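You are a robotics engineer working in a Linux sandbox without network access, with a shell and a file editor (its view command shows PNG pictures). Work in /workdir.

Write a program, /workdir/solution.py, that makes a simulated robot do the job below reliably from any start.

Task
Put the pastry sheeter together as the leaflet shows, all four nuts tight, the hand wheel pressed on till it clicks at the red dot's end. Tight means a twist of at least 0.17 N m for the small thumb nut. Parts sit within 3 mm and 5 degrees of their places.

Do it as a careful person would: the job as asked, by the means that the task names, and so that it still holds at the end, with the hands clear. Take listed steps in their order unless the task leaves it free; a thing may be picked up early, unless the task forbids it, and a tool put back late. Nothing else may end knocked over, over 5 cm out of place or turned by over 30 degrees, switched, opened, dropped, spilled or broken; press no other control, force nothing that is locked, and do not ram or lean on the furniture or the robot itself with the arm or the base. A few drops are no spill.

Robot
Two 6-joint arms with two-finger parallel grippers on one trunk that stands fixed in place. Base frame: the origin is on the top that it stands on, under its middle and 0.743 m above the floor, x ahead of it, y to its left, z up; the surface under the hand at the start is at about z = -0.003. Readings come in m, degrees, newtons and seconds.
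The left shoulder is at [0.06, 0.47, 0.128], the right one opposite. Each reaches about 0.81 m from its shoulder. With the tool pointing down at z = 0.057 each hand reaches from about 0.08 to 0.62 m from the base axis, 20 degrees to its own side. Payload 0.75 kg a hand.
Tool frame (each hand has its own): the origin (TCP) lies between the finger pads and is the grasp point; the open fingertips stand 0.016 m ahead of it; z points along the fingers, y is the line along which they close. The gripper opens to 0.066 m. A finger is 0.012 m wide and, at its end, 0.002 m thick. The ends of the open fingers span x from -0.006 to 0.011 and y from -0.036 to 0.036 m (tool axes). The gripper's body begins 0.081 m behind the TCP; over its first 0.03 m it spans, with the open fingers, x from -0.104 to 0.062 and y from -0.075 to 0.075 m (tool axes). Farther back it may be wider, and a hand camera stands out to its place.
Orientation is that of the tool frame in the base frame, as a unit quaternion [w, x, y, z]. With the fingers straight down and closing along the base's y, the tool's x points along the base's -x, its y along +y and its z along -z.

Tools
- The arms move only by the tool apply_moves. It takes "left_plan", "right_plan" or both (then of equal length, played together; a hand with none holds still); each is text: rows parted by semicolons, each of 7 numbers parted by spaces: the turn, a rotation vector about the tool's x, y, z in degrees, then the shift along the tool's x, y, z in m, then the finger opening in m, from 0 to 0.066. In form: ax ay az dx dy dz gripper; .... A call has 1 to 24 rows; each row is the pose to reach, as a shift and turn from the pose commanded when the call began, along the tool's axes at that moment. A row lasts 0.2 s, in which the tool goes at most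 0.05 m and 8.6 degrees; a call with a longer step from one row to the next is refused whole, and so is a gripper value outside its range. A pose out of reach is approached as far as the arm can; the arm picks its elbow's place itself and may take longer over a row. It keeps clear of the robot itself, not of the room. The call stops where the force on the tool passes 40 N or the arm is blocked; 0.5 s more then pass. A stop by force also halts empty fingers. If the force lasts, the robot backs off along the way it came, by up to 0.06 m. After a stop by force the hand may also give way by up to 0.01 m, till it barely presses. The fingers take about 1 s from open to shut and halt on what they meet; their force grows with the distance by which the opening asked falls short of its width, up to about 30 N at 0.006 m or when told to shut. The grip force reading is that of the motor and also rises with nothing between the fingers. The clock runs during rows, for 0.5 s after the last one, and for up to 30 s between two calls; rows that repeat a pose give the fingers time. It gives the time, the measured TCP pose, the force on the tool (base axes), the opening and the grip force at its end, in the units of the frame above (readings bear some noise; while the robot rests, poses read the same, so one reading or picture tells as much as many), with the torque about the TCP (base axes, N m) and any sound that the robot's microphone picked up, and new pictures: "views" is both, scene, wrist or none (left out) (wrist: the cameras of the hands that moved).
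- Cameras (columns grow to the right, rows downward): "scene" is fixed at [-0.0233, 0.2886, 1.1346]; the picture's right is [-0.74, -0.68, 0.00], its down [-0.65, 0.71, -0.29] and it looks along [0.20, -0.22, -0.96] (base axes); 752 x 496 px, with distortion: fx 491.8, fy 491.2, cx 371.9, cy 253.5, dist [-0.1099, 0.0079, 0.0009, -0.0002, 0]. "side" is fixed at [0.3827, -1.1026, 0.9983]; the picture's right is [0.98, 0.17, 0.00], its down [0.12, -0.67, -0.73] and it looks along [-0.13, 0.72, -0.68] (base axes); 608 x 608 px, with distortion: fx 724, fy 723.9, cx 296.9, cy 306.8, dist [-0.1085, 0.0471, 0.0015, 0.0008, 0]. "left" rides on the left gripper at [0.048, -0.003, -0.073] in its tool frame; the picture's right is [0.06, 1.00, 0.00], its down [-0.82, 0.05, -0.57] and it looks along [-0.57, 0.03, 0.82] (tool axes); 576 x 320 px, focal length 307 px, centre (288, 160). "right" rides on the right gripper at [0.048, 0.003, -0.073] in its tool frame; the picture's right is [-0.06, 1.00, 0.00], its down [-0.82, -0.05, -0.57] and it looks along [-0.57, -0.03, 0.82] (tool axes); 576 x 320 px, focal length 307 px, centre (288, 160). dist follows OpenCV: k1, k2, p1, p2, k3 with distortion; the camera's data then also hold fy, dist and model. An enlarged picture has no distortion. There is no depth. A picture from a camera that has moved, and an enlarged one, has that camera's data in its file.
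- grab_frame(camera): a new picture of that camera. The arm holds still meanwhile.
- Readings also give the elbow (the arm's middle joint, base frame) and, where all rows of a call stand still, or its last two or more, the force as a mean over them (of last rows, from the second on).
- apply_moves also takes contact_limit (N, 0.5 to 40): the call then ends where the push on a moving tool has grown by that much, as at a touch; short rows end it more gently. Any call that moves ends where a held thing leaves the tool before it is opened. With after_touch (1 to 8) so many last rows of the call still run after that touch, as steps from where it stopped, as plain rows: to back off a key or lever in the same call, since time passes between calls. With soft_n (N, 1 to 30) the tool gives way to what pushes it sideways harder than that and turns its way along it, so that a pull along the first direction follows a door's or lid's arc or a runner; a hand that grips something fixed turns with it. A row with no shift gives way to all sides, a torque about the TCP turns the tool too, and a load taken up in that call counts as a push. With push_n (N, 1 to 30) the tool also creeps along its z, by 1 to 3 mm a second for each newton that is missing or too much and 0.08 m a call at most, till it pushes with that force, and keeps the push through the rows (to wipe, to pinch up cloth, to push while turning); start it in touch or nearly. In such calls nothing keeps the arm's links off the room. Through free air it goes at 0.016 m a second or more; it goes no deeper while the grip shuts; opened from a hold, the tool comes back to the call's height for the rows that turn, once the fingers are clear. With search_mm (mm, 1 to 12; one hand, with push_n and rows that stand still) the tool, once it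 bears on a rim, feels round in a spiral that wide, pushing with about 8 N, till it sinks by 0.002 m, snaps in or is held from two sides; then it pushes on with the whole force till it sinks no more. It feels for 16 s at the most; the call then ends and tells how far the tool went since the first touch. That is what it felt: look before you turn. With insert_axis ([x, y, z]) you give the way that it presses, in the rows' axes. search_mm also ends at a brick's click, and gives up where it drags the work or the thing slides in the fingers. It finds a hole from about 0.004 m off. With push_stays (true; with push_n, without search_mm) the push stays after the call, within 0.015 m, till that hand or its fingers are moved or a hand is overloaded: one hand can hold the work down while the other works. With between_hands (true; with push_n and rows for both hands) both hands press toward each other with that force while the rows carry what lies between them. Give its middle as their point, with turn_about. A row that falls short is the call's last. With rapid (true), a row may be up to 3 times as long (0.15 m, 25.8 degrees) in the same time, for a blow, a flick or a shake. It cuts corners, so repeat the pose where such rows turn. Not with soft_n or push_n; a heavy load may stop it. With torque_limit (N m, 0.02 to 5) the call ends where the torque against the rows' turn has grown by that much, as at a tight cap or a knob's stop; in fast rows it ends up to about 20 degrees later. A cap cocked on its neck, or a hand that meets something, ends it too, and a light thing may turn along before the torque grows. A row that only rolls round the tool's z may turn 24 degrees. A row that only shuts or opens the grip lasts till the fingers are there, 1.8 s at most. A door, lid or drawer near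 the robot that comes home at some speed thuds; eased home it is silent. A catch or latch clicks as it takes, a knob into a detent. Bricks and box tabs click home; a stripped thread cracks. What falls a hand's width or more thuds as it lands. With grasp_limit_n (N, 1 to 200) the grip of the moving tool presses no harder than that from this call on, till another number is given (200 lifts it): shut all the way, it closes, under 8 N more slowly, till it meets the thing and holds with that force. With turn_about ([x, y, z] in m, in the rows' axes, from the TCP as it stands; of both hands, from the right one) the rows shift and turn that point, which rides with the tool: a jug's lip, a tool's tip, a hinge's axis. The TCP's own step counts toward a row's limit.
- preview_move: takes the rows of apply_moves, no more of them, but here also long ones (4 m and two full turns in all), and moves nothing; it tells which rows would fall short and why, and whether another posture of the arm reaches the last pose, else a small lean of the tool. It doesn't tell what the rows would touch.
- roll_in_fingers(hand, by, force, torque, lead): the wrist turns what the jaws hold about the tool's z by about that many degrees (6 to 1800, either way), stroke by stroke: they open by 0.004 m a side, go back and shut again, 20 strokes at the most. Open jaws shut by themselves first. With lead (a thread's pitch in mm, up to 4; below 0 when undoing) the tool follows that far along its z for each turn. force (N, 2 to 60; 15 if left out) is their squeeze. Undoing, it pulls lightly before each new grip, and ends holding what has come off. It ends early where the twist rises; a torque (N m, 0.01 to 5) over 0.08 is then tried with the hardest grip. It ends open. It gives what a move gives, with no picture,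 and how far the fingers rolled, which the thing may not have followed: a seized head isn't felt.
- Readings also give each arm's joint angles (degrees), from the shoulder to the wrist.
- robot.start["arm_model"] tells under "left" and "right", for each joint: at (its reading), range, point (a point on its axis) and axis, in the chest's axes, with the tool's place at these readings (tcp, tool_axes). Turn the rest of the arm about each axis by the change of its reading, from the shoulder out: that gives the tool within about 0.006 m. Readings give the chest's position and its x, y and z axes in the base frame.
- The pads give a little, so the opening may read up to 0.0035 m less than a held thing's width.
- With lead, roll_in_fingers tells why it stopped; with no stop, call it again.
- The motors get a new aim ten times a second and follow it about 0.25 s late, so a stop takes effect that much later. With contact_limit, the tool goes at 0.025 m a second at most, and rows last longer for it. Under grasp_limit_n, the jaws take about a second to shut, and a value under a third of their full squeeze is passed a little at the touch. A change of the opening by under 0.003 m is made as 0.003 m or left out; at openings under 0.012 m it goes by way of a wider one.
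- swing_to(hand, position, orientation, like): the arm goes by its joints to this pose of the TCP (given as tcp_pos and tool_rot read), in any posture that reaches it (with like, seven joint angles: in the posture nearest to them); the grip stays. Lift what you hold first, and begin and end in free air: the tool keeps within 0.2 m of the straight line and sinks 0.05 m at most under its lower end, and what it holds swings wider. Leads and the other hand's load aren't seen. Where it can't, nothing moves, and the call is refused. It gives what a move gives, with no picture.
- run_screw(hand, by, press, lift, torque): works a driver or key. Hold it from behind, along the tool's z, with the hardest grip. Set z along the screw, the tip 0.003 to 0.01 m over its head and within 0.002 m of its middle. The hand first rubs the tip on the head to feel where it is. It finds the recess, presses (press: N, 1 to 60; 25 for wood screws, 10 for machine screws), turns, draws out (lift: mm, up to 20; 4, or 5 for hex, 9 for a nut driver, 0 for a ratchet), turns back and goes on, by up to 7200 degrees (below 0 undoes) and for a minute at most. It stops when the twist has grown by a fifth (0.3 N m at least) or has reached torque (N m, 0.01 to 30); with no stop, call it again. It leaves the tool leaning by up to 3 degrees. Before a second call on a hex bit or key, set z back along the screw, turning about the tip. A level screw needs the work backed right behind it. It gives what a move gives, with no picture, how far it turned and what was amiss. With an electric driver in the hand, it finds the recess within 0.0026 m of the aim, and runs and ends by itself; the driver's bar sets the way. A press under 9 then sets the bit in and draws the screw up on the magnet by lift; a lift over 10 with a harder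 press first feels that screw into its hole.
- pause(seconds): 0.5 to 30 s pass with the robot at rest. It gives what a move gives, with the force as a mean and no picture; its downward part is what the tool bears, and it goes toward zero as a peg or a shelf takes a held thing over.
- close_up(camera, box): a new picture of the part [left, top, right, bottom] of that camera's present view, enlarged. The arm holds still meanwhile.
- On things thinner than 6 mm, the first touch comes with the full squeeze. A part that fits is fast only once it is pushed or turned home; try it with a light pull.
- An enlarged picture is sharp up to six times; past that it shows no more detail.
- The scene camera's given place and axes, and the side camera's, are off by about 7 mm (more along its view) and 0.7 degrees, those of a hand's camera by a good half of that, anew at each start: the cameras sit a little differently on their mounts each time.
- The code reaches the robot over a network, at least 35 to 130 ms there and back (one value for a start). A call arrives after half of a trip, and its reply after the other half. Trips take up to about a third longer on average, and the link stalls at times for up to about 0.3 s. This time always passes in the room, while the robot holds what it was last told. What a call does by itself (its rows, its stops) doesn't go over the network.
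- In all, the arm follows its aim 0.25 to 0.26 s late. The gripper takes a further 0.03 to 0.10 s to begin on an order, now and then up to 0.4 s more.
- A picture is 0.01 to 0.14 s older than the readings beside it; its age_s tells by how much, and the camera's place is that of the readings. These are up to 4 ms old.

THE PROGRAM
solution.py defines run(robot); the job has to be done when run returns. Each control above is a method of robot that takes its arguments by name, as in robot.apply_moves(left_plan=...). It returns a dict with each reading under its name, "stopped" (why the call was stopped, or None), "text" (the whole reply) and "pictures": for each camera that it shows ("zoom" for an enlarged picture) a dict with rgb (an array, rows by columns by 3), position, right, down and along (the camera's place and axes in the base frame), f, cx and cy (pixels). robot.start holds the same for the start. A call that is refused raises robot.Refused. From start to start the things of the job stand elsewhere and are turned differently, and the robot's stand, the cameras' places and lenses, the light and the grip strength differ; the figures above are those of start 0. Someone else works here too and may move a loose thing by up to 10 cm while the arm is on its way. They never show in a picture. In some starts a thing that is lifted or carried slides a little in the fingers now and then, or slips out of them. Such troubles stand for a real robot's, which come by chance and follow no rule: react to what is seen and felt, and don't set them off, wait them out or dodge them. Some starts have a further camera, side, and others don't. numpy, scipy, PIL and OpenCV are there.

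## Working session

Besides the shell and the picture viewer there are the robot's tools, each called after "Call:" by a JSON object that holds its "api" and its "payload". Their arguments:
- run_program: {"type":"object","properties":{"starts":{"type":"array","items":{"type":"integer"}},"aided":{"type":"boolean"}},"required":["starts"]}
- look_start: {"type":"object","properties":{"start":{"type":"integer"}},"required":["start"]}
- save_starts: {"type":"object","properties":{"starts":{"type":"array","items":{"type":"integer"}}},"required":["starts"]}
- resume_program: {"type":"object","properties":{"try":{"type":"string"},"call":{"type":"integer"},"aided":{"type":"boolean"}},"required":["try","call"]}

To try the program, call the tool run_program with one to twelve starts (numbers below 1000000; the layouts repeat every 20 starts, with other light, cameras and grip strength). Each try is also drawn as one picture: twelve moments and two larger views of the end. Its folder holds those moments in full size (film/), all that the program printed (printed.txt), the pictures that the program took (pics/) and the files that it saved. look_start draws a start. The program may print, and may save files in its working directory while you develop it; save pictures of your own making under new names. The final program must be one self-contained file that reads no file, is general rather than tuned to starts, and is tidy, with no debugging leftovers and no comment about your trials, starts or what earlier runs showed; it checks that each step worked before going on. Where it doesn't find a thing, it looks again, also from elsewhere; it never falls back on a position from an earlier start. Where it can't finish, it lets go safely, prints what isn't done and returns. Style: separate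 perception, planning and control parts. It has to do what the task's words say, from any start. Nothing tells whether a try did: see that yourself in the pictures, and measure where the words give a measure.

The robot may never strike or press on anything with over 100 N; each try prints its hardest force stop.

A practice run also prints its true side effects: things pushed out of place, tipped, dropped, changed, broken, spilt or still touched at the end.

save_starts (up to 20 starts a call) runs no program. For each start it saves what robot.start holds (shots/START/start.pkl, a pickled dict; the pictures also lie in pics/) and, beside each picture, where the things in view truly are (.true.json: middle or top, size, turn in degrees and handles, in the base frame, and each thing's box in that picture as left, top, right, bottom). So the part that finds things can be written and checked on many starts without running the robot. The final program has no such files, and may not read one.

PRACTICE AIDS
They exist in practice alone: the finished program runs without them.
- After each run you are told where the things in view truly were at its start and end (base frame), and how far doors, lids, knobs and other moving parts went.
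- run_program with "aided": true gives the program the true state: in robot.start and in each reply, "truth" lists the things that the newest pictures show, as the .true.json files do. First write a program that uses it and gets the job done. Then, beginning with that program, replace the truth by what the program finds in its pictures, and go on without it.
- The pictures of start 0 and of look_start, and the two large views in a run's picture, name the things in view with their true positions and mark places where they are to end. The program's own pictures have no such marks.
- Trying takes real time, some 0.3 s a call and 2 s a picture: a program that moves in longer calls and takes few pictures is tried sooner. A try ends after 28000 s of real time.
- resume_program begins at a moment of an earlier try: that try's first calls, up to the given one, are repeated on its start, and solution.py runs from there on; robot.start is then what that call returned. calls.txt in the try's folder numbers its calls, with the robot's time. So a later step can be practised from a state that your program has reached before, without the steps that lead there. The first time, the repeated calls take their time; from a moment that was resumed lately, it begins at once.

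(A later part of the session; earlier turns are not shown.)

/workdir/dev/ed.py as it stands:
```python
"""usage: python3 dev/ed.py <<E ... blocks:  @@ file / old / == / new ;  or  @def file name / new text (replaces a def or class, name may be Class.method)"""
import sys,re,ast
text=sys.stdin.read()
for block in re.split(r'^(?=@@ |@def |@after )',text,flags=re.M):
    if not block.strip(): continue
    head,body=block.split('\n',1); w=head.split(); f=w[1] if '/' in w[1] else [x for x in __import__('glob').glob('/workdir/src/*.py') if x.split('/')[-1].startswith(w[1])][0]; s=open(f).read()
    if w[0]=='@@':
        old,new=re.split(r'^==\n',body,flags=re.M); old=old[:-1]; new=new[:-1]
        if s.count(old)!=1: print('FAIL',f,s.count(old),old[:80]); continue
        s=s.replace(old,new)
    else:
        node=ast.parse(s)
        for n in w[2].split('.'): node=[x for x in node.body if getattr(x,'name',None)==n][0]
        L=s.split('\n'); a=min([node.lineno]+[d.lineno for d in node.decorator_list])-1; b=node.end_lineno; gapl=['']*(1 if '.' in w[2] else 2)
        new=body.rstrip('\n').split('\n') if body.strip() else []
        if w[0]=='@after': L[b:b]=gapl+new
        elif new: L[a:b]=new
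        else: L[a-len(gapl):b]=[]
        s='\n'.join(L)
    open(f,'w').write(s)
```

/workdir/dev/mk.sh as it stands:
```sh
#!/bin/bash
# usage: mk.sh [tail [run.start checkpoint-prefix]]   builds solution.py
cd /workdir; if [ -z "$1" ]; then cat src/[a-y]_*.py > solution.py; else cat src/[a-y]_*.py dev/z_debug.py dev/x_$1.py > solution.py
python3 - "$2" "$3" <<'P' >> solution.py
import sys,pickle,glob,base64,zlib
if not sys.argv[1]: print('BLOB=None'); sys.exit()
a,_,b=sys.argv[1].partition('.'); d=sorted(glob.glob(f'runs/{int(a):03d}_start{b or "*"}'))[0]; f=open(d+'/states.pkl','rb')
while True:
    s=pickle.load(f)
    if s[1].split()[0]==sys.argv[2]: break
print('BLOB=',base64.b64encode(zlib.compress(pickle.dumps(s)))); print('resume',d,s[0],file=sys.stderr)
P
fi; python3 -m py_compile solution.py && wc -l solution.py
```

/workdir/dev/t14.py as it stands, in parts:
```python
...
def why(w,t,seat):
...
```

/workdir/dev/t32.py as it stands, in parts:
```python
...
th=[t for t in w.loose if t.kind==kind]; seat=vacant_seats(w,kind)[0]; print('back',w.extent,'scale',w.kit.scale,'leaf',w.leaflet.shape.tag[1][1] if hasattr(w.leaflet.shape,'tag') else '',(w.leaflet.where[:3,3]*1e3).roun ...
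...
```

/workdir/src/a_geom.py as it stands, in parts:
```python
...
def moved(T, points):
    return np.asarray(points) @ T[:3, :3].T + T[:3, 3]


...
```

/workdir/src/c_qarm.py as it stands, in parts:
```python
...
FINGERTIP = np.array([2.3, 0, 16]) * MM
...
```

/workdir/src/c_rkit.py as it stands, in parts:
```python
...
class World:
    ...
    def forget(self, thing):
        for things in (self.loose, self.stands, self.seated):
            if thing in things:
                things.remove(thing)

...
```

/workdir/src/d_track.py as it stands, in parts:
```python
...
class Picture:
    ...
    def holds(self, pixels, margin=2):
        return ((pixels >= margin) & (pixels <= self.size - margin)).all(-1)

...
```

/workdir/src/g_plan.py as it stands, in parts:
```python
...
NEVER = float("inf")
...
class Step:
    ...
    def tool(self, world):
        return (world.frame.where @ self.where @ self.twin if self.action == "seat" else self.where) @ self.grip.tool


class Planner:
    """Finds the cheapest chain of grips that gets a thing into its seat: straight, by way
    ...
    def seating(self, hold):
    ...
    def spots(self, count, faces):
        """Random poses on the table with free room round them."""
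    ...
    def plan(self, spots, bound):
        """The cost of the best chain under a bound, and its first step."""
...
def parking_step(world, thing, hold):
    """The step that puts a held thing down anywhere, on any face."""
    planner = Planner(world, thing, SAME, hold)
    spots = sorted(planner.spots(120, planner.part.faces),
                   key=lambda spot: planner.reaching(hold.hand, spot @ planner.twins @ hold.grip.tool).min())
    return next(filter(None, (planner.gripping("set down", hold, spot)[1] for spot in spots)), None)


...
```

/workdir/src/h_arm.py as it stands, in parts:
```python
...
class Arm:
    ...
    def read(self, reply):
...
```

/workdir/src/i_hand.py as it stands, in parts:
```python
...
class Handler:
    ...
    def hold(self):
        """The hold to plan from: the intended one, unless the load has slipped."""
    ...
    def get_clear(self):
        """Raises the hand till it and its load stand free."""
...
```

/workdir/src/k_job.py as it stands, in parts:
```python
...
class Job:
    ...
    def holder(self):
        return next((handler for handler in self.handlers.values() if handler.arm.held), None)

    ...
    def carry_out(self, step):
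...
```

```bash
cd /workdir; python3 dev/ed.py <<'E'
@@ k_
        if isinstance(setback, Knock):
            world.frame_is_sure = False
        self.get_clear()
==
        if isinstance(setback, Knock) or (step and step.action == "seat"):
            world.frame_is_sure = False
        self.get_clear()
        if isinstance(setback, Askew):
            self.put_down()
@after k_ Job.get_clear
    def put_down(self):
        """Lays whatever is held on the table, where it is to be looked at afresh."""
        with contextlib.suppress(Setback):
            if (holder := self.holder()) and (step := parking_step(self.world, holder.arm.held, holder.hold())):
                self.carry_out(step)
                self.world.forget(step.thing)
                self.world.last_seen[step.thing.kind] = step.thing.middle
@@ k_
        """Puts down what is still held, and takes the hands away."""
        self.get_clear()
        with contextlib.suppress(Setback):
            if (holder := self.holder()) and (step := parking_step(self.world, holder.arm.held, holder.hold())):
                self.carry_out(step)
==
        self.get_clear()
        self.put_down()
E
cat dev/t32.py; time python3 dev/t32.py 54.49 18 whe; grep -n "wheel" src/c_parts.py | head; python3 dev/sm.py 54 49 | tail -30
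```

```text
src=open('/workdir/dev/t14.py').read(); exec(src[:src.index('for a in sys.argv')])
def state(a,label):
    r,s=a.split('.'); f=open(f'/workdir/runs/{int(r):03d}_start{s}/states.pkl','rb')
    while True:
        x=pickle.load(f)
        if x[1].split()[0]==label: return x[2]
w=world_from(state(sys.argv[1],sys.argv[2])['world'],World()); kind=[k for k in PARTS if k.startswith(sys.argv[3])][0]
th=[t for t in w.loose if t.kind==kind]; seat=vacant_seats(w,kind)[0]; print('back',w.extent,'scale',w.kit.scale,'leaf',w.leaflet.shape.tag[1][1] if hasattr(w.leaflet.shape,'tag') else '',(w.leaflet.where[:3,3]*1e3).round(),round(heading(w.leaflet.where[:3,0]),1))
why(w,th[0],seat); print(chain(w,th,seat)[0])
back [0.68 0.56 0.56] scale 1.083 leaf  [ 496. -106.  -10.] 3.6
    wheel [ 255. -448.] PICK 50 22wheel-r7 17wheel-r37 17wheel-r34 15wheel-r66 | SEAT [484.   3.] 7 524 -7nut-l30 -7nut-l30 -7nut-l30 -7nut-l30
R34H45H45H45>30(55s)
76:def wheel_solids():
95:def wheel_stand_solids():
124:    "wheel": wheel_solids,
127:    "wheel stand": wheel_stand_solids,
start49 <164 pan has slipped out of fingers> T <193 pan has s> panL:9 T braL30:8 braR:10 steL:5 T bluL30:9 bluR:12 whiL:8 blaL30:10 blaR:6 boaL:4 T boaR:8 guaR:6 barR30:7 barR:5 nutR22:6 <1195 hand does not get to nut> T nutL22:5 nutR:3 <1531 nut has slipped out of fingers> nutR:4 H T H <1739 fingers did not close on wheel as they should> H <1762 arm was stopped on its way> <1764 arm was > <1766 arm was > <1768 wheel has slipped out of fingers> <2176 no wheel could be brought to its place>
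real	1m0.614s
user	0m59.760s
sys	0m0.144s
```

```bash
cd /workdir; cat dev/t14.py; sed -n 70,105p src/c_parts.py; grep -n "PLAN.*wheel\|PICKED wheel" runs/05[14]_start*/log.txt | cut -c1-150
```

```text
exec(open('/workdir/dev/lib.py').read())
def world_of(s):
    th=truth(s); tp,k=true_poses(th); w=World(); w.kit=Kit(k)
    for kind,T in tp:
        t=Thing(kind,w.kit.shape(kind),T,2.)
        if kind=='frame': w.frame=t; w.level=T[2,3]; t.where=shift(FEET*EZ)@T
        else: w.add(t)
    size,T=pickle.load(open('/workdir/dev/leaflets.pkl','rb'))[s]; w.leaflet=Thing('leaflet',shape_of('leaflet',size),T,6.); w.outward[0]=T[:3,0]; w.extent[0]=T[:3,0]@T[:3,3]+.195
    for t in list(w.loose):
        if t.kind=='guard': w.add(Thing('guard holder',w.kit.shape('guard holder'),t.where@inverse(w.kit.sized(STANDS['guard holder']['guard'])),2.))
    return w
def culprit(w,room,T,op):
    h=hand_at(op); P=moved(T,h.points); names={id(t.shape):t.kind for t in w.loose+w.stands+w.seated+[w.leaflet,w.frame]}
    return min([*zip(room.extent-(P@room.outward.T).max(0),('back','left','right')),(P[:,2].min()-room.level,'table')]+[(h.gap_to(s,inverse(T)@W,.03)-b,names.get(id(s),'fixture')) for s,W,b in room.bodies])
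def why(w,t,seat):
    p=Planner(w,t,seat,t.where); pk=[];st=[]
    for h in p.holds:
        for T in t.where@p.twins@h.grip.tool:
            if posture_cost(h.hand,T)<NEVER: pk.append((*min(culprit(w,p.room,X,wider(h.grip.width,.007)) for X in (T,backed_off(h.hand,T,.03))),h.hand[0],round(slant_of(T[:3,2]))))
        for tw in p.ways_round[p.carrying_in(h,p.ways_round)<NEVER][:3]:
            X=[*(p.way@tw@h.grip.tool),w.frame.where@seat@p.part.short_by(p.part.drops[-1]*MM)@tw@h.grip.tool]
            st.append((*min(culprit(w,p.room,T,wider(h.grip.width,.006)) for T in X),h.hand[0],round(slant_of(X[0][:3,2]))))
    f=lambda L:' '.join(f'{a*1e3:.0f}{b[:5]}-{c}{d}' for a,b,c,d in sorted(L)[::-1][:4])
    print('   ',t.kind,(t.middle[:2]*1e3).round(),'PICK',len(pk),f(pk),'| SEAT',((w.frame.where@seat)[:2,3]*1e3).round(),round(heading(w.frame.where[:3,0])),len(st),f(st))
def chain(w,th,seat):
    starts=[(t,t.where) for t in th]; out=''; t0=time.time(); c=None
    for _ in range(9):
        c=next_step(w,starts,seat)
        if c is None: out+='NONE'; why(w,th[0],seat); break
        T=w.frame.where@seat@c.twin if c.action=='seat' else c.where
        out+={'pick up':c.hand[0].upper(),'set down':'_','take over':'H','seat':'>'}[c.action]+'%.0f'%slant_of((T@c.grip.tool)[:3,2])+(f'/{c.span}' if c.span and c.span<145 else '')
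        if c.action=='seat': break
        c.thing.where=c.where; starts=[(c.thing,c.where if c.action=='set down' else Hold(c.hand,c.grip))]
    return out+(f'({time.time()-t0:.0f}s)' if time.time()-t0>4 else ''),c.thing if c else th[0]
for a in sys.argv[1:]:
    s=int(a.rstrip('f')); w=world_of(s); out=[]
    w.loose.append(Thing('wheel',w.kit.shape('wheel'),shift((.2,-.33,w.level))@turn(EZ,47*s)@w.kit.sized(STANDS['wheel stand']['wheel'])))
    for kind,part in PARTS.items():
        for i,seat in enumerate(vacant_seats(w,kind)):
            th=[t for t in w.loose if t.kind==kind]
            if not th: continue
            x=th[0]; T0=x.where
            if 'f' in a:
                for j,f in enumerate(part.faces[:4] if i==0 else []):
                    if j or kind in ('guard','wheel'): x.where=shift((*T0[:2,3],w.level))@turn(EZ,heading(T0[:3,0]))@w.kit.lie(kind,f); out.append(f'{kind[:3]}{j}:'+chain(w,[x],seat)[0])
            else:
                o,x=chain(w,th,seat); out.append(kind[:3]+':'+o)
            if kind=='nut' and i<3 and 'NONE' not in out[-1]: w.loose.append(replace(x,where=T0))
            w.loose.remove(x); x.where=seat; w.seated.append(x)
    print(s,' '.join(o for o in out if 'f' in a or re.search(r'NONE|H|\(|/|[4-7]\d',o)),flush=True)
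import resource; print(resource.getrusage(0).ru_maxrss//1024,'MB')
def nut_solids():
    return ([cylinder((0, 0, 4), (0, 0, 16), 11.3, "brass", 0.8, 1.5),
             cylinder((0, 0, 0), (0, 0, 4), 7, "brass")],
            [circle((0, 0, 16), EZ, 4.1), circle((0, 0, 0), -EZ, 4.1)])


def wheel_solids():
    return ([cylinder((-5.7, 0, 0), (5.7, 0, 0), 30, "red", 0.5),
             cylinder((-16.4, 0, 0), (-5.7, 0, 0), 11.5, "red"),
             cylinder((5.7, 0, 20.2), (31, 0, 20.2), 6.05, "black", taper=1.5)],
            [circle((-16.4, 0, 0), -EX, 6.9)])


def roller_rest_solids():
    chocks = [box((s * 33.6, s * 44.8), (y + u * 13.4, y + u * 19.6), (4.5, 11.5), "brown", 0.6)
              for s in SIDES for u in SIDES for y in (-35, 35)]
    return [box((-45.2, 45.2), (-59.3, 59.3), (0, 4.5), "brown", 0.8)] + chocks, []


def guard_holder_solids():
    jaws = [box((s * 38, s * 50), (u * 2.4, u * 11.9), (6, 17.6), "brown", 0.6)
            for s in SIDES for u in SIDES]
    return [box((-50, 50), (-11.9, 11.9), (0, 6), "brown", 0.8)] + jaws, []


def wheel_stand_solids():
    jaws = [box((s * 6.6, s * 13.9), (-26, 26), (5.7, 18.8), "brown", 0.8) for s in SIDES]
    return [box((-20, 20), (-35, 35), (0, 5.7), "brown", 0.8)] + jaws, []


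def leaflet_solids():
    """The leaflet leans back along x; the lower part of its printed grid serves as marks."""
    up, face = np.array([0.53, 0, 0.848]), np.array([-0.848, 0, 0.53])
    rules = [line(h * up - 209 * EY, h * up + 209 * EY, face) for h in (8, 90)]
    rules += [line(y * EY + 8 * up, y * EY + 90 * up, face) for y in (-209, -84, 42, 126, 209)]
    rules += [line(y * EY + 90 * up, y * EY + 178 * up, face) for y in (-209, -126, -42, 42, 126, 209)]
runs/051_start36/log.txt:1492:[1438 2553s] PLAN pick up: wheel right lean 5 drop 0 span 0 at [ 0.24 -0.38  0.02] 0.2s
runs/051_start36/log.txt:1498:[1452 2571s]  PICKED wheel w=10.4/11.9 off [-0.   0.9  0.  -0.8 -0.  -0.4]
runs/051_start36/log.txt:1499:[1452 2571s] PLAN seat: wheel right lean 0 drop 3 span 0 at [0.12 0.   0.05] 0.1s
runs/051_start37/log.txt:1523:[1617 2584s] PLAN pick up: wheel right lean 30 drop 0 span 0 at [ 0.19 -0.38  0.03] 0.3s
runs/051_start37/log.txt:1532:[1637 2607s]  PICKED wheel w=10.6/12.0 off [-0.  -0.2  0.3 -0.9 -0.1  0.2]
runs/051_start37/log.txt:1533:[1637 2607s] PLAN seat: wheel right lean 10 drop 3 span 0 at [0.12 0.   0.05] 0.1s
runs/051_start38/log.txt:1560:[1519 2491s] PLAN pick up: wheel right lean 50 drop 0 span 0 at [ 0.23 -0.29  0.03] 3.7s
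runs/051_start38/log.txt:1569:[1539 2517s]  PICKED wheel w=10.6/11.2 off [-0.5  0.1 -0.1 -0.5 -0.2 -0. ]
runs/051_start38/log.txt:1570:[1539 2517s] PLAN take over: wheel left lean 52 drop 0 span 0 at [ 0.26 -0.1   0.14] 2.4s
runs/051_start38/log.txt:1583:[1566 2545s]  PICKED wheel w=10.4/11.9 off [ 1.1  0.3 -0.3 -1.7  0.4 -0.6]
runs/051_start38/log.txt:1584:[1566 2545s] PLAN seat: wheel left lean 10 drop 3 span 0 at [0.12 0.   0.05] 0.1s
runs/051_start39/log.txt:1489:[1453 2432s] PLAN pick up: wheel right lean 36 drop 0 span 0 at [ 0.15 -0.3   0.03] 0.3s
runs/051_start39/log.txt:1496:[1469 2453s]  PICKED wheel w=10.0/11.4 off [-0.4  0.4 -0.2  0.8 -0.2  1.1]
runs/051_start39/log.txt:1497:[1469 2453s] PLAN seat: wheel right lean 31 drop 3 span 0 at [0.11 0.   0.04] 0.1s
runs/051_start41/log.txt:1685:[1657 2776s] PLAN pick up: wheel right lean 33 drop 0 span 0 at [ 0.14 -0.32  0.02] 0.4s
runs/051_start41/log.txt:1696:[1681 2800s]  PICKED wheel w=10.6/12.2 off [-0.2  1.  -0.3 -1.7 -0.3  0.5]
runs/051_start41/log.txt:1697:[1681 2800s] PLAN seat: wheel right lean 0 drop 3 span 0 at [0.12 0.   0.05] 0.1s
runs/051_start42/log.txt:1371:[1402 2375s] PLAN pick up: wheel right lean 31 drop 0 span 0 at [ 0.19 -0.35  0.02] 0.3s
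runs/051_start42/log.txt:1380:[1422 2395s]  PICKED wheel w=9.5/11.3 off [-0.3 -0.2  0.5 -0.2 -0.3  0.2]
runs/051_start42/log.txt:1381:[1422 2395s] PLAN seat: wheel right lean 10 drop 3 span 0 at [0.11 0.   0.04] 0.1s
runs/051_start43/log.txt:1616:[1558 2548s] PLAN pick up: wheel right lean 32 drop 0 span 0 at [ 0.24 -0.29  0.03] 0.3s
runs/051_start43/log.txt:1622:[1572 2565s]  PICKED wheel w=11.8/13.0 off [-0.2  2.4 -0.6 -0.3 -0.4 -1.4]
runs/051_start43/log.txt:1623:[1572 2565s] PLAN seat: wheel right lean 15 drop 3 span 0 at [0.13 0.   0.05] 0.1s
runs/051_start43/log.txt:1868:[1694 2705s] PLAN seat: wheel right lean 16 drop 3 span 0 at [0.13 0.   0.05] 0.1s
runs/051_start43/log.txt:2008:[1769 2782s] PLAN seat: wheel right lean 21 drop 3 span 0 at [0.13 0.   0.05] 0.2s
runs/051_start43/log.txt:2124:[1838 2855s] PLAN seat: wheel right lean 34 drop 3 span 0 at [0.13 0.   0.05] 0.1s
runs/051_start43/log.txt:2289:[1934 2995s] PLAN seat: wheel right lean 33 drop 3 span 0 at [0.13 0.   0.05] 2.1s
runs/051_start45/log.txt:1488:[1583 2662s] PLAN pick up: wheel right lean 31 drop 0 span 0 at [ 0.18 -0.31  0.03] 0.3s
runs/051_start45/log.txt:1497:[1603 2684s]  PICKED wheel w=9.8/11.3 off [ 0.4  0.   0.6 -0.9 -0.1 -0.6]
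runs/051_start45/log.txt:1498:[1603 2684s] PLAN seat: wheel right lean 10 drop 3 span 0 at [0.11 0.   0.04] 0.1s
runs/054_start46/log.txt:1961:[1826 3456s] PLAN pick up: wheel right lean 47 drop 0 span 0 at [ 0.22 -0.34  0.03] 3.3s
runs/054_start46/log.txt:1969:[1844 3482s]  PICKED wheel w=10.3/11.0 off [-0.8 -0.1 -0.5  0.4 -0.6 -1.5]
runs/054_start46/log.txt:1970:[1844 3482s] PLAN take over: wheel left lean 52 drop 0 span 0 at [ 0.26 -0.1   0.14] 1.9s
runs/054_start46/log.txt:1980:[1865 3511s]  PICKED wheel w=10.1/11.7 off [ 1.3 -0.4 -0.6 -1.6  0.3 -0.1]
runs/054_start46/log.txt:1981:[1865 3511s] PLAN seat: wheel left lean 18 drop 3 span 0 at [0.12 0.   0.04] 0.1s
runs/054_start47/log.txt:1475:[1463 2838s] PLAN pick up: wheel right lean 6 drop 0 span 0 at [ 0.25 -0.25  0.02] 0.3s
runs/054_start47/log.txt:1483:[1481 2861s]  PICKED wheel w=10.5/12.1 off [0.1 0.2 0.1 0.8 0.2 0. ]
runs/054_start47/log.txt:1484:[1481 2861s] PLAN seat: wheel right lean 0 drop 3 span 0 at [0.12 0.   0.05] 0.1s
runs/054_start49/log.txt:1722:[1659 3060s] PLAN pick up: wheel right lean 34 drop 0 span 0 at [ 0.25 -0.44  0.02] 10.0s
runs/054_start49/log.txt:1731:[1679 3100s]  PICKED wheel w=12.1/12.3 off [-0.2  2.2 -0.2 -0.1 -0.2  2. ]
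runs/054_start49/log.txt:1732:[1679 3100s] PLAN take over: wheel left lean 45 drop 0 span 0 at [0.33 0.09 0.13] 12.3s
runs/054_start49/log.txt:1740:[1697 3144s]  PICKED wheel w=11.5/13.1 off [-0.4 -0.3 -0.5 -0.5  0.2  0.2]
runs/054_start49/log.txt:1741:[1697 3144s] PLAN set down: wheel left lean 0 drop 0 span 0 at [ 0.16 -0.08  0.01] 10.2s
runs/054_start49/log.txt:1743:[1706 3180s] PLAN pick up: wheel right lean 10 drop 0 span 0 at [ 0.16 -0.08  0.01] 7.1s
runs/054_start49/log.txt:1750:[1722 3213s]  PICKED wheel w=11.7/13.1 off [ 1.3 -0.2  0.  -0.5 -0.   1.1]
runs/054_start49/log.txt:1751:[1722 3213s] PLAN take over: wheel left lean 45 drop 0 span 0 at [0.25 0.11 0.13] 11.1s
runs/054_start49/log.txt:1760:[1741 3257s] PLAN take over: wheel left lean 45 drop 0 span 0 at [ 0.33 -0.09  0.13] 11.0s
runs/054_start49/log.txt:1769:[1761 3306s]  PICKED wheel w=15.8/13.1 off [-0.1 -0.2 -0.4  0.5  0.4  0.5]
runs/054_start49/log.txt:1770:[1761 3306s] PLAN seat: wheel left lean 30 drop 3 span 0 at [0.13 0.   0.05] 9.1s
runs/054_start50/log.txt:1751:[1917 3899s] PLAN pick up: wheel right lean 6 drop 0 span 0 at [ 0.22 -0.41  0.03] 0.3s
runs/054_start50/log.txt:1757:[1929 3914s]  PICKED wheel w=11.6/13.0 off [ 0.5 -0.3 -0.3  0.3 -0.2 -1.1]
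runs/054_start50/log.txt:1758:[1929 3914s] PLAN seat: wheel right lean 0 drop 3 span 0 at [0.13 0.   0.05] 0.1s
runs/054_start53/log.txt:1491:[1462 2747s] PLAN pick up: wheel right lean 5 drop 0 span 0 at [ 0.24 -0.41  0.03] 1.5s
runs/054_start53/log.txt:1497:[1476 2769s]  PICKED wheel w=11.5/13.0 off [-0.  -0.3  0.4  0.  -0.2 -0.3]
runs/054_start53/log.txt:1498:[1476 2769s] PLAN take over: wheel left lean 45 drop 0 span 0 at [0.32 0.1  0.14] 1.0s
runs/054_start53/log.txt:1507:[1496 2796s]  PICKED wheel w=12.0/12.3 off [ 0.8  2.4 -0.3  1.3  0.3 -1.5]
runs/054_start53/log.txt:1508:[1496 2796s] PLAN seat: wheel left lean 43 drop 3 span 0 at [0.13 0.   0.05] 0.1s
runs/054_start53/log.txt:1693:[1589 2905s] PLAN seat: wheel left lean 45 drop 3 span 0 at [0.13 0.   0.05] 0.6s
runs/054_start53/log.txt:1853:[1672 3002s] PLAN seat: wheel left lean 45 drop 3 span 0 at [0.13 0.   0.05] 0.6s
runs/054_start53/log.txt:2013:[1755 3098s] PLAN seat: wheel left lean 45 drop 3 span 0 at [0.13 0.   0.05] 1.1s
runs/054_start53/log.txt:2155:[1832 3190s] PLAN seat: wheel left lean 45 drop 3 span 0 at [0.13 0.   0.05] 2.4s
runs/054_start53/log.txt:2297:[1909 3282s] PLAN seat: wheel left lean 46 drop 3 span 0 at [0.13 0.   0.05] 1.7s
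runs/054_start53/log.txt:2439:[1986 3371s] PLAN seat: wheel left lean 46 drop 3 span 0 at [0.13 0.   0.05] 2.7s
runs/054_start53/log.txt:2581:[2066 3465s] PLAN seat: wheel left lean 46 drop 3 span 0 at [0.13 0.   0.05] 3.9s
runs/054_start53/log.txt:2723:[2146 3560s] PLAN seat: wheel left lean 46 drop 3 span 0 at [0.13 0.   0.05] 4.2s
runs/054_start53/log.txt:2874:[2229 3658s] PLAN seat: wheel left lean 46 drop 3 span 0 at [0.13 0.   0.05] 4.7s
runs/054_start55/log.txt:1503:[1428 2774s] PLAN pick up: wheel right lean 42 drop 0 span 0 at [ 0.19 -0.35  0.03] 2.5s
runs/054_start55/log.txt:1511:[1446 2803s]  PICKED wheel w=11.0/11.5 off [-0.1  0.2  0.1 -0.3 -0.4 -0.9]
runs/054_start55/log.txt:1512:[1446 2803s] PLAN take over: wheel left lean 52 drop 0 span 0 at [ 0.26 -0.    0.14] 3.3s
runs/054_start55/log.txt:1522:[1468 2836s]  PICKED wheel w=10.8/12.2 off [ 0.7 -1.6 -0.  -0.8  0.2  3.3]
runs/054_start55/log.txt:1523:[1468 2836s] PLAN seat: wheel left lean 8 drop 3 span 0 at [0.12 0.   0.05] 0.1s
runs/054_start60/log.txt:1437:[1468 2934s] PLAN pick up: wheel right lean 49 drop 0 span 0 at [ 0.16 -0.27  0.03] 4.5s
runs/054_start60/log.txt:1444:[1484 2961s]  PICKED wheel w=10.0/10.6 off [-0.4  0.5 -0.2  0.2 -0.3 -0.5]
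runs/054_start60/log.txt:1445:[1484 2961s] PLAN take over: wheel left lean 67 drop 0 span 0 at [ 0.18 -0.    0.14] 3.2s
runs/054_start60/log.txt:1455:[1505 2995s]  PICKED wheel w=10.0/11.3 off [ 0.5 -0.3 -0.4 -1.2  0.3  0.4]
runs/054_start60/log.txt:1456:[1505 2995s] PLAN seat: wheel left lean 10 drop 3 span 0 at [0.11 0.   0.04] 0.1s
```

```bash
cd /workdir; cat > dev/t40.py <<'E'
src=open('/workdir/dev/t32.py').read(); exec(src[:src.index('why(w,th[0]')])
def desc(n):
    if isinstance(n,Hold):
        g=n.grip; tip=moved(g.tool,FINGERTIP)*1e3
        return f'{n.hand[0]} w{g.width*1e3:.1f} tip{tip.round()} z{g.tool[:3,2].round(1)} y{g.tool[:3,1].round(1)}'
    return 'rest'+str((n[:2,3]*1e3).round())
_lp=lazy_path
for caution,tries in ((1,1500),(1,6000)):
    p=Planner(w,th[0],seat,th[0].where,caution); cnt=[0]
    def lazy_path(L,tl,t,bound):
        def f(a,b): cnt[0]+=1; return tl(a,b)
        c,path=_lp(L,f,tries,bound); global P,LL; P=path; LL=L; return c,path
    t0=time.time(); c,s=p.plan(240,NEVER); nodes=[p.start,p.seat,*p.holds,*p.spots(240,p.part.faces[:p.part.steady])]
    print(caution,tries,c,cnt,len(nodes),round(time.time()-t0))
    for a,b in zip(P,P[1:]): print('  ',round(float(LL[a,b]),1),desc(nodes[b]))
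S=sorted([(p.seating(h)[0],i) for i,h in enumerate(p.holds)])
for c,i in S[:8]: print(round(c,1),desc(p.holds[i]))
print(sum(c<NEVER for c,i in S), [ (round(c,1),desc(p.holds[i])) for c,i in S if p.holds[i].hand=='right'][:3])
E
python3 dev/t40.py 54.49 18 whe
```

```text
back [0.68 0.56 0.56] scale 1.083 leaf  [ 496. -106.  -10.] 3.6
1 1500 inf [265] 838 3Traceback (most recent call last):
  File "/workdir/dev/t40.py", line 15, in <module>
    for a,b in zip(P,P[1:]): print('  ',round(float(LL[a,b]),1),desc(nodes[b]))
                     ~^^^^
TypeError: 'NoneType' object is not subscriptable
```

```bash
cd /workdir; sed -i 's/((1,1500),(1,6000))/((0,1500),(0,6000),(-1,1500))/; s/zip(P,P\[1:\])/zip(P or [],(P or [])[1:])/' dev/t40.py; python3 dev/t40.py 54.49 18 whe
```

```text
back [0.68 0.56 0.56] scale 1.083 leaf  [ 496. -106.  -10.] 3.6
0 1500 inf [265] 838 3
0 6000 inf [265] 838 3
-1 1500 39.418125 [185] 838 3
   2.1 r w12.3 tip[ 0. 17.  6.] z[ 0.  -0.5 -0.9] y[-1.  0.  0.]
   7.1 l w13.1 tip[14.  0. 22.] z[-1.  0.  0.] y[0. 0. 1.]
   7.0 r w12.3 tip[  0. -14.  12.] z[ 0.  1. -0.] y[1. 0. 0.]
   9.3 l w13.1 tip[21.  0. 15.] z[ 0.  0. -1.] y[ 0. -1.  0.]
   14.0 rest[132.   0.]
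14.0 l w13.1 tip[21.  0. 15.] z[ 0.  0. -1.] y[ 0. -1.  0.]
29.2 l w13.1 tip[22.  0. 15.] z[ 0.2  0.  -1. ] y[0. 1. 0.]
29.5 l w13.1 tip[22. -3. 16.] z[ 0.2 -0.5 -0.9] y[ 0.   0.9 -0.5]
inf l w13.1 tip[21.  0. 15.] z[ 0.  0. -1.] y[0. 1. 0.]
inf l w13.1 tip[19.  0. 15.] z[-0.2  0.  -1. ] y[0. 1. 0.]
inf l w13.1 tip[18.  0. 16.] z[-0.3  0.  -0.9] y[0. 1. 0.]
inf l w13.1 tip[17.  0. 16.] z[-0.5  0.  -0.9] y[0. 1. 0.]
inf l w13.1 tip[16.  0. 17.] z[-0.6  0.  -0.8] y[0. 1. 0.]
3 [(inf, 'r w13.1 tip[21.  0. 15.] z[ 0.  0. -1.] y[0. 1. 0.]'), (inf, 'r w13.1 tip[19.  0. 15.] z[-0.2  0.  -1. ] y[0. 1. 0.]'), (inf, 'r w13.1 tip[18.  0. 16.] z[-0.3  0.  -0.9] y[0. 1. 0.]')]
```

```bash
cd /workdir; dev/mk.sh go; cat > dev/mem.sh <<'E'
#!/bin/bash
for i in $(seq 1 1200); do echo "$(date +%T) $(free -m | awk '/Mem/{print $3,$7}')"; sleep 10; done > /workdir/dev/mem.txt
E
chmod +x dev/mem.sh; nohup dev/mem.sh >/dev/null 2>&1 &
```

```text
3277 solution.py
```

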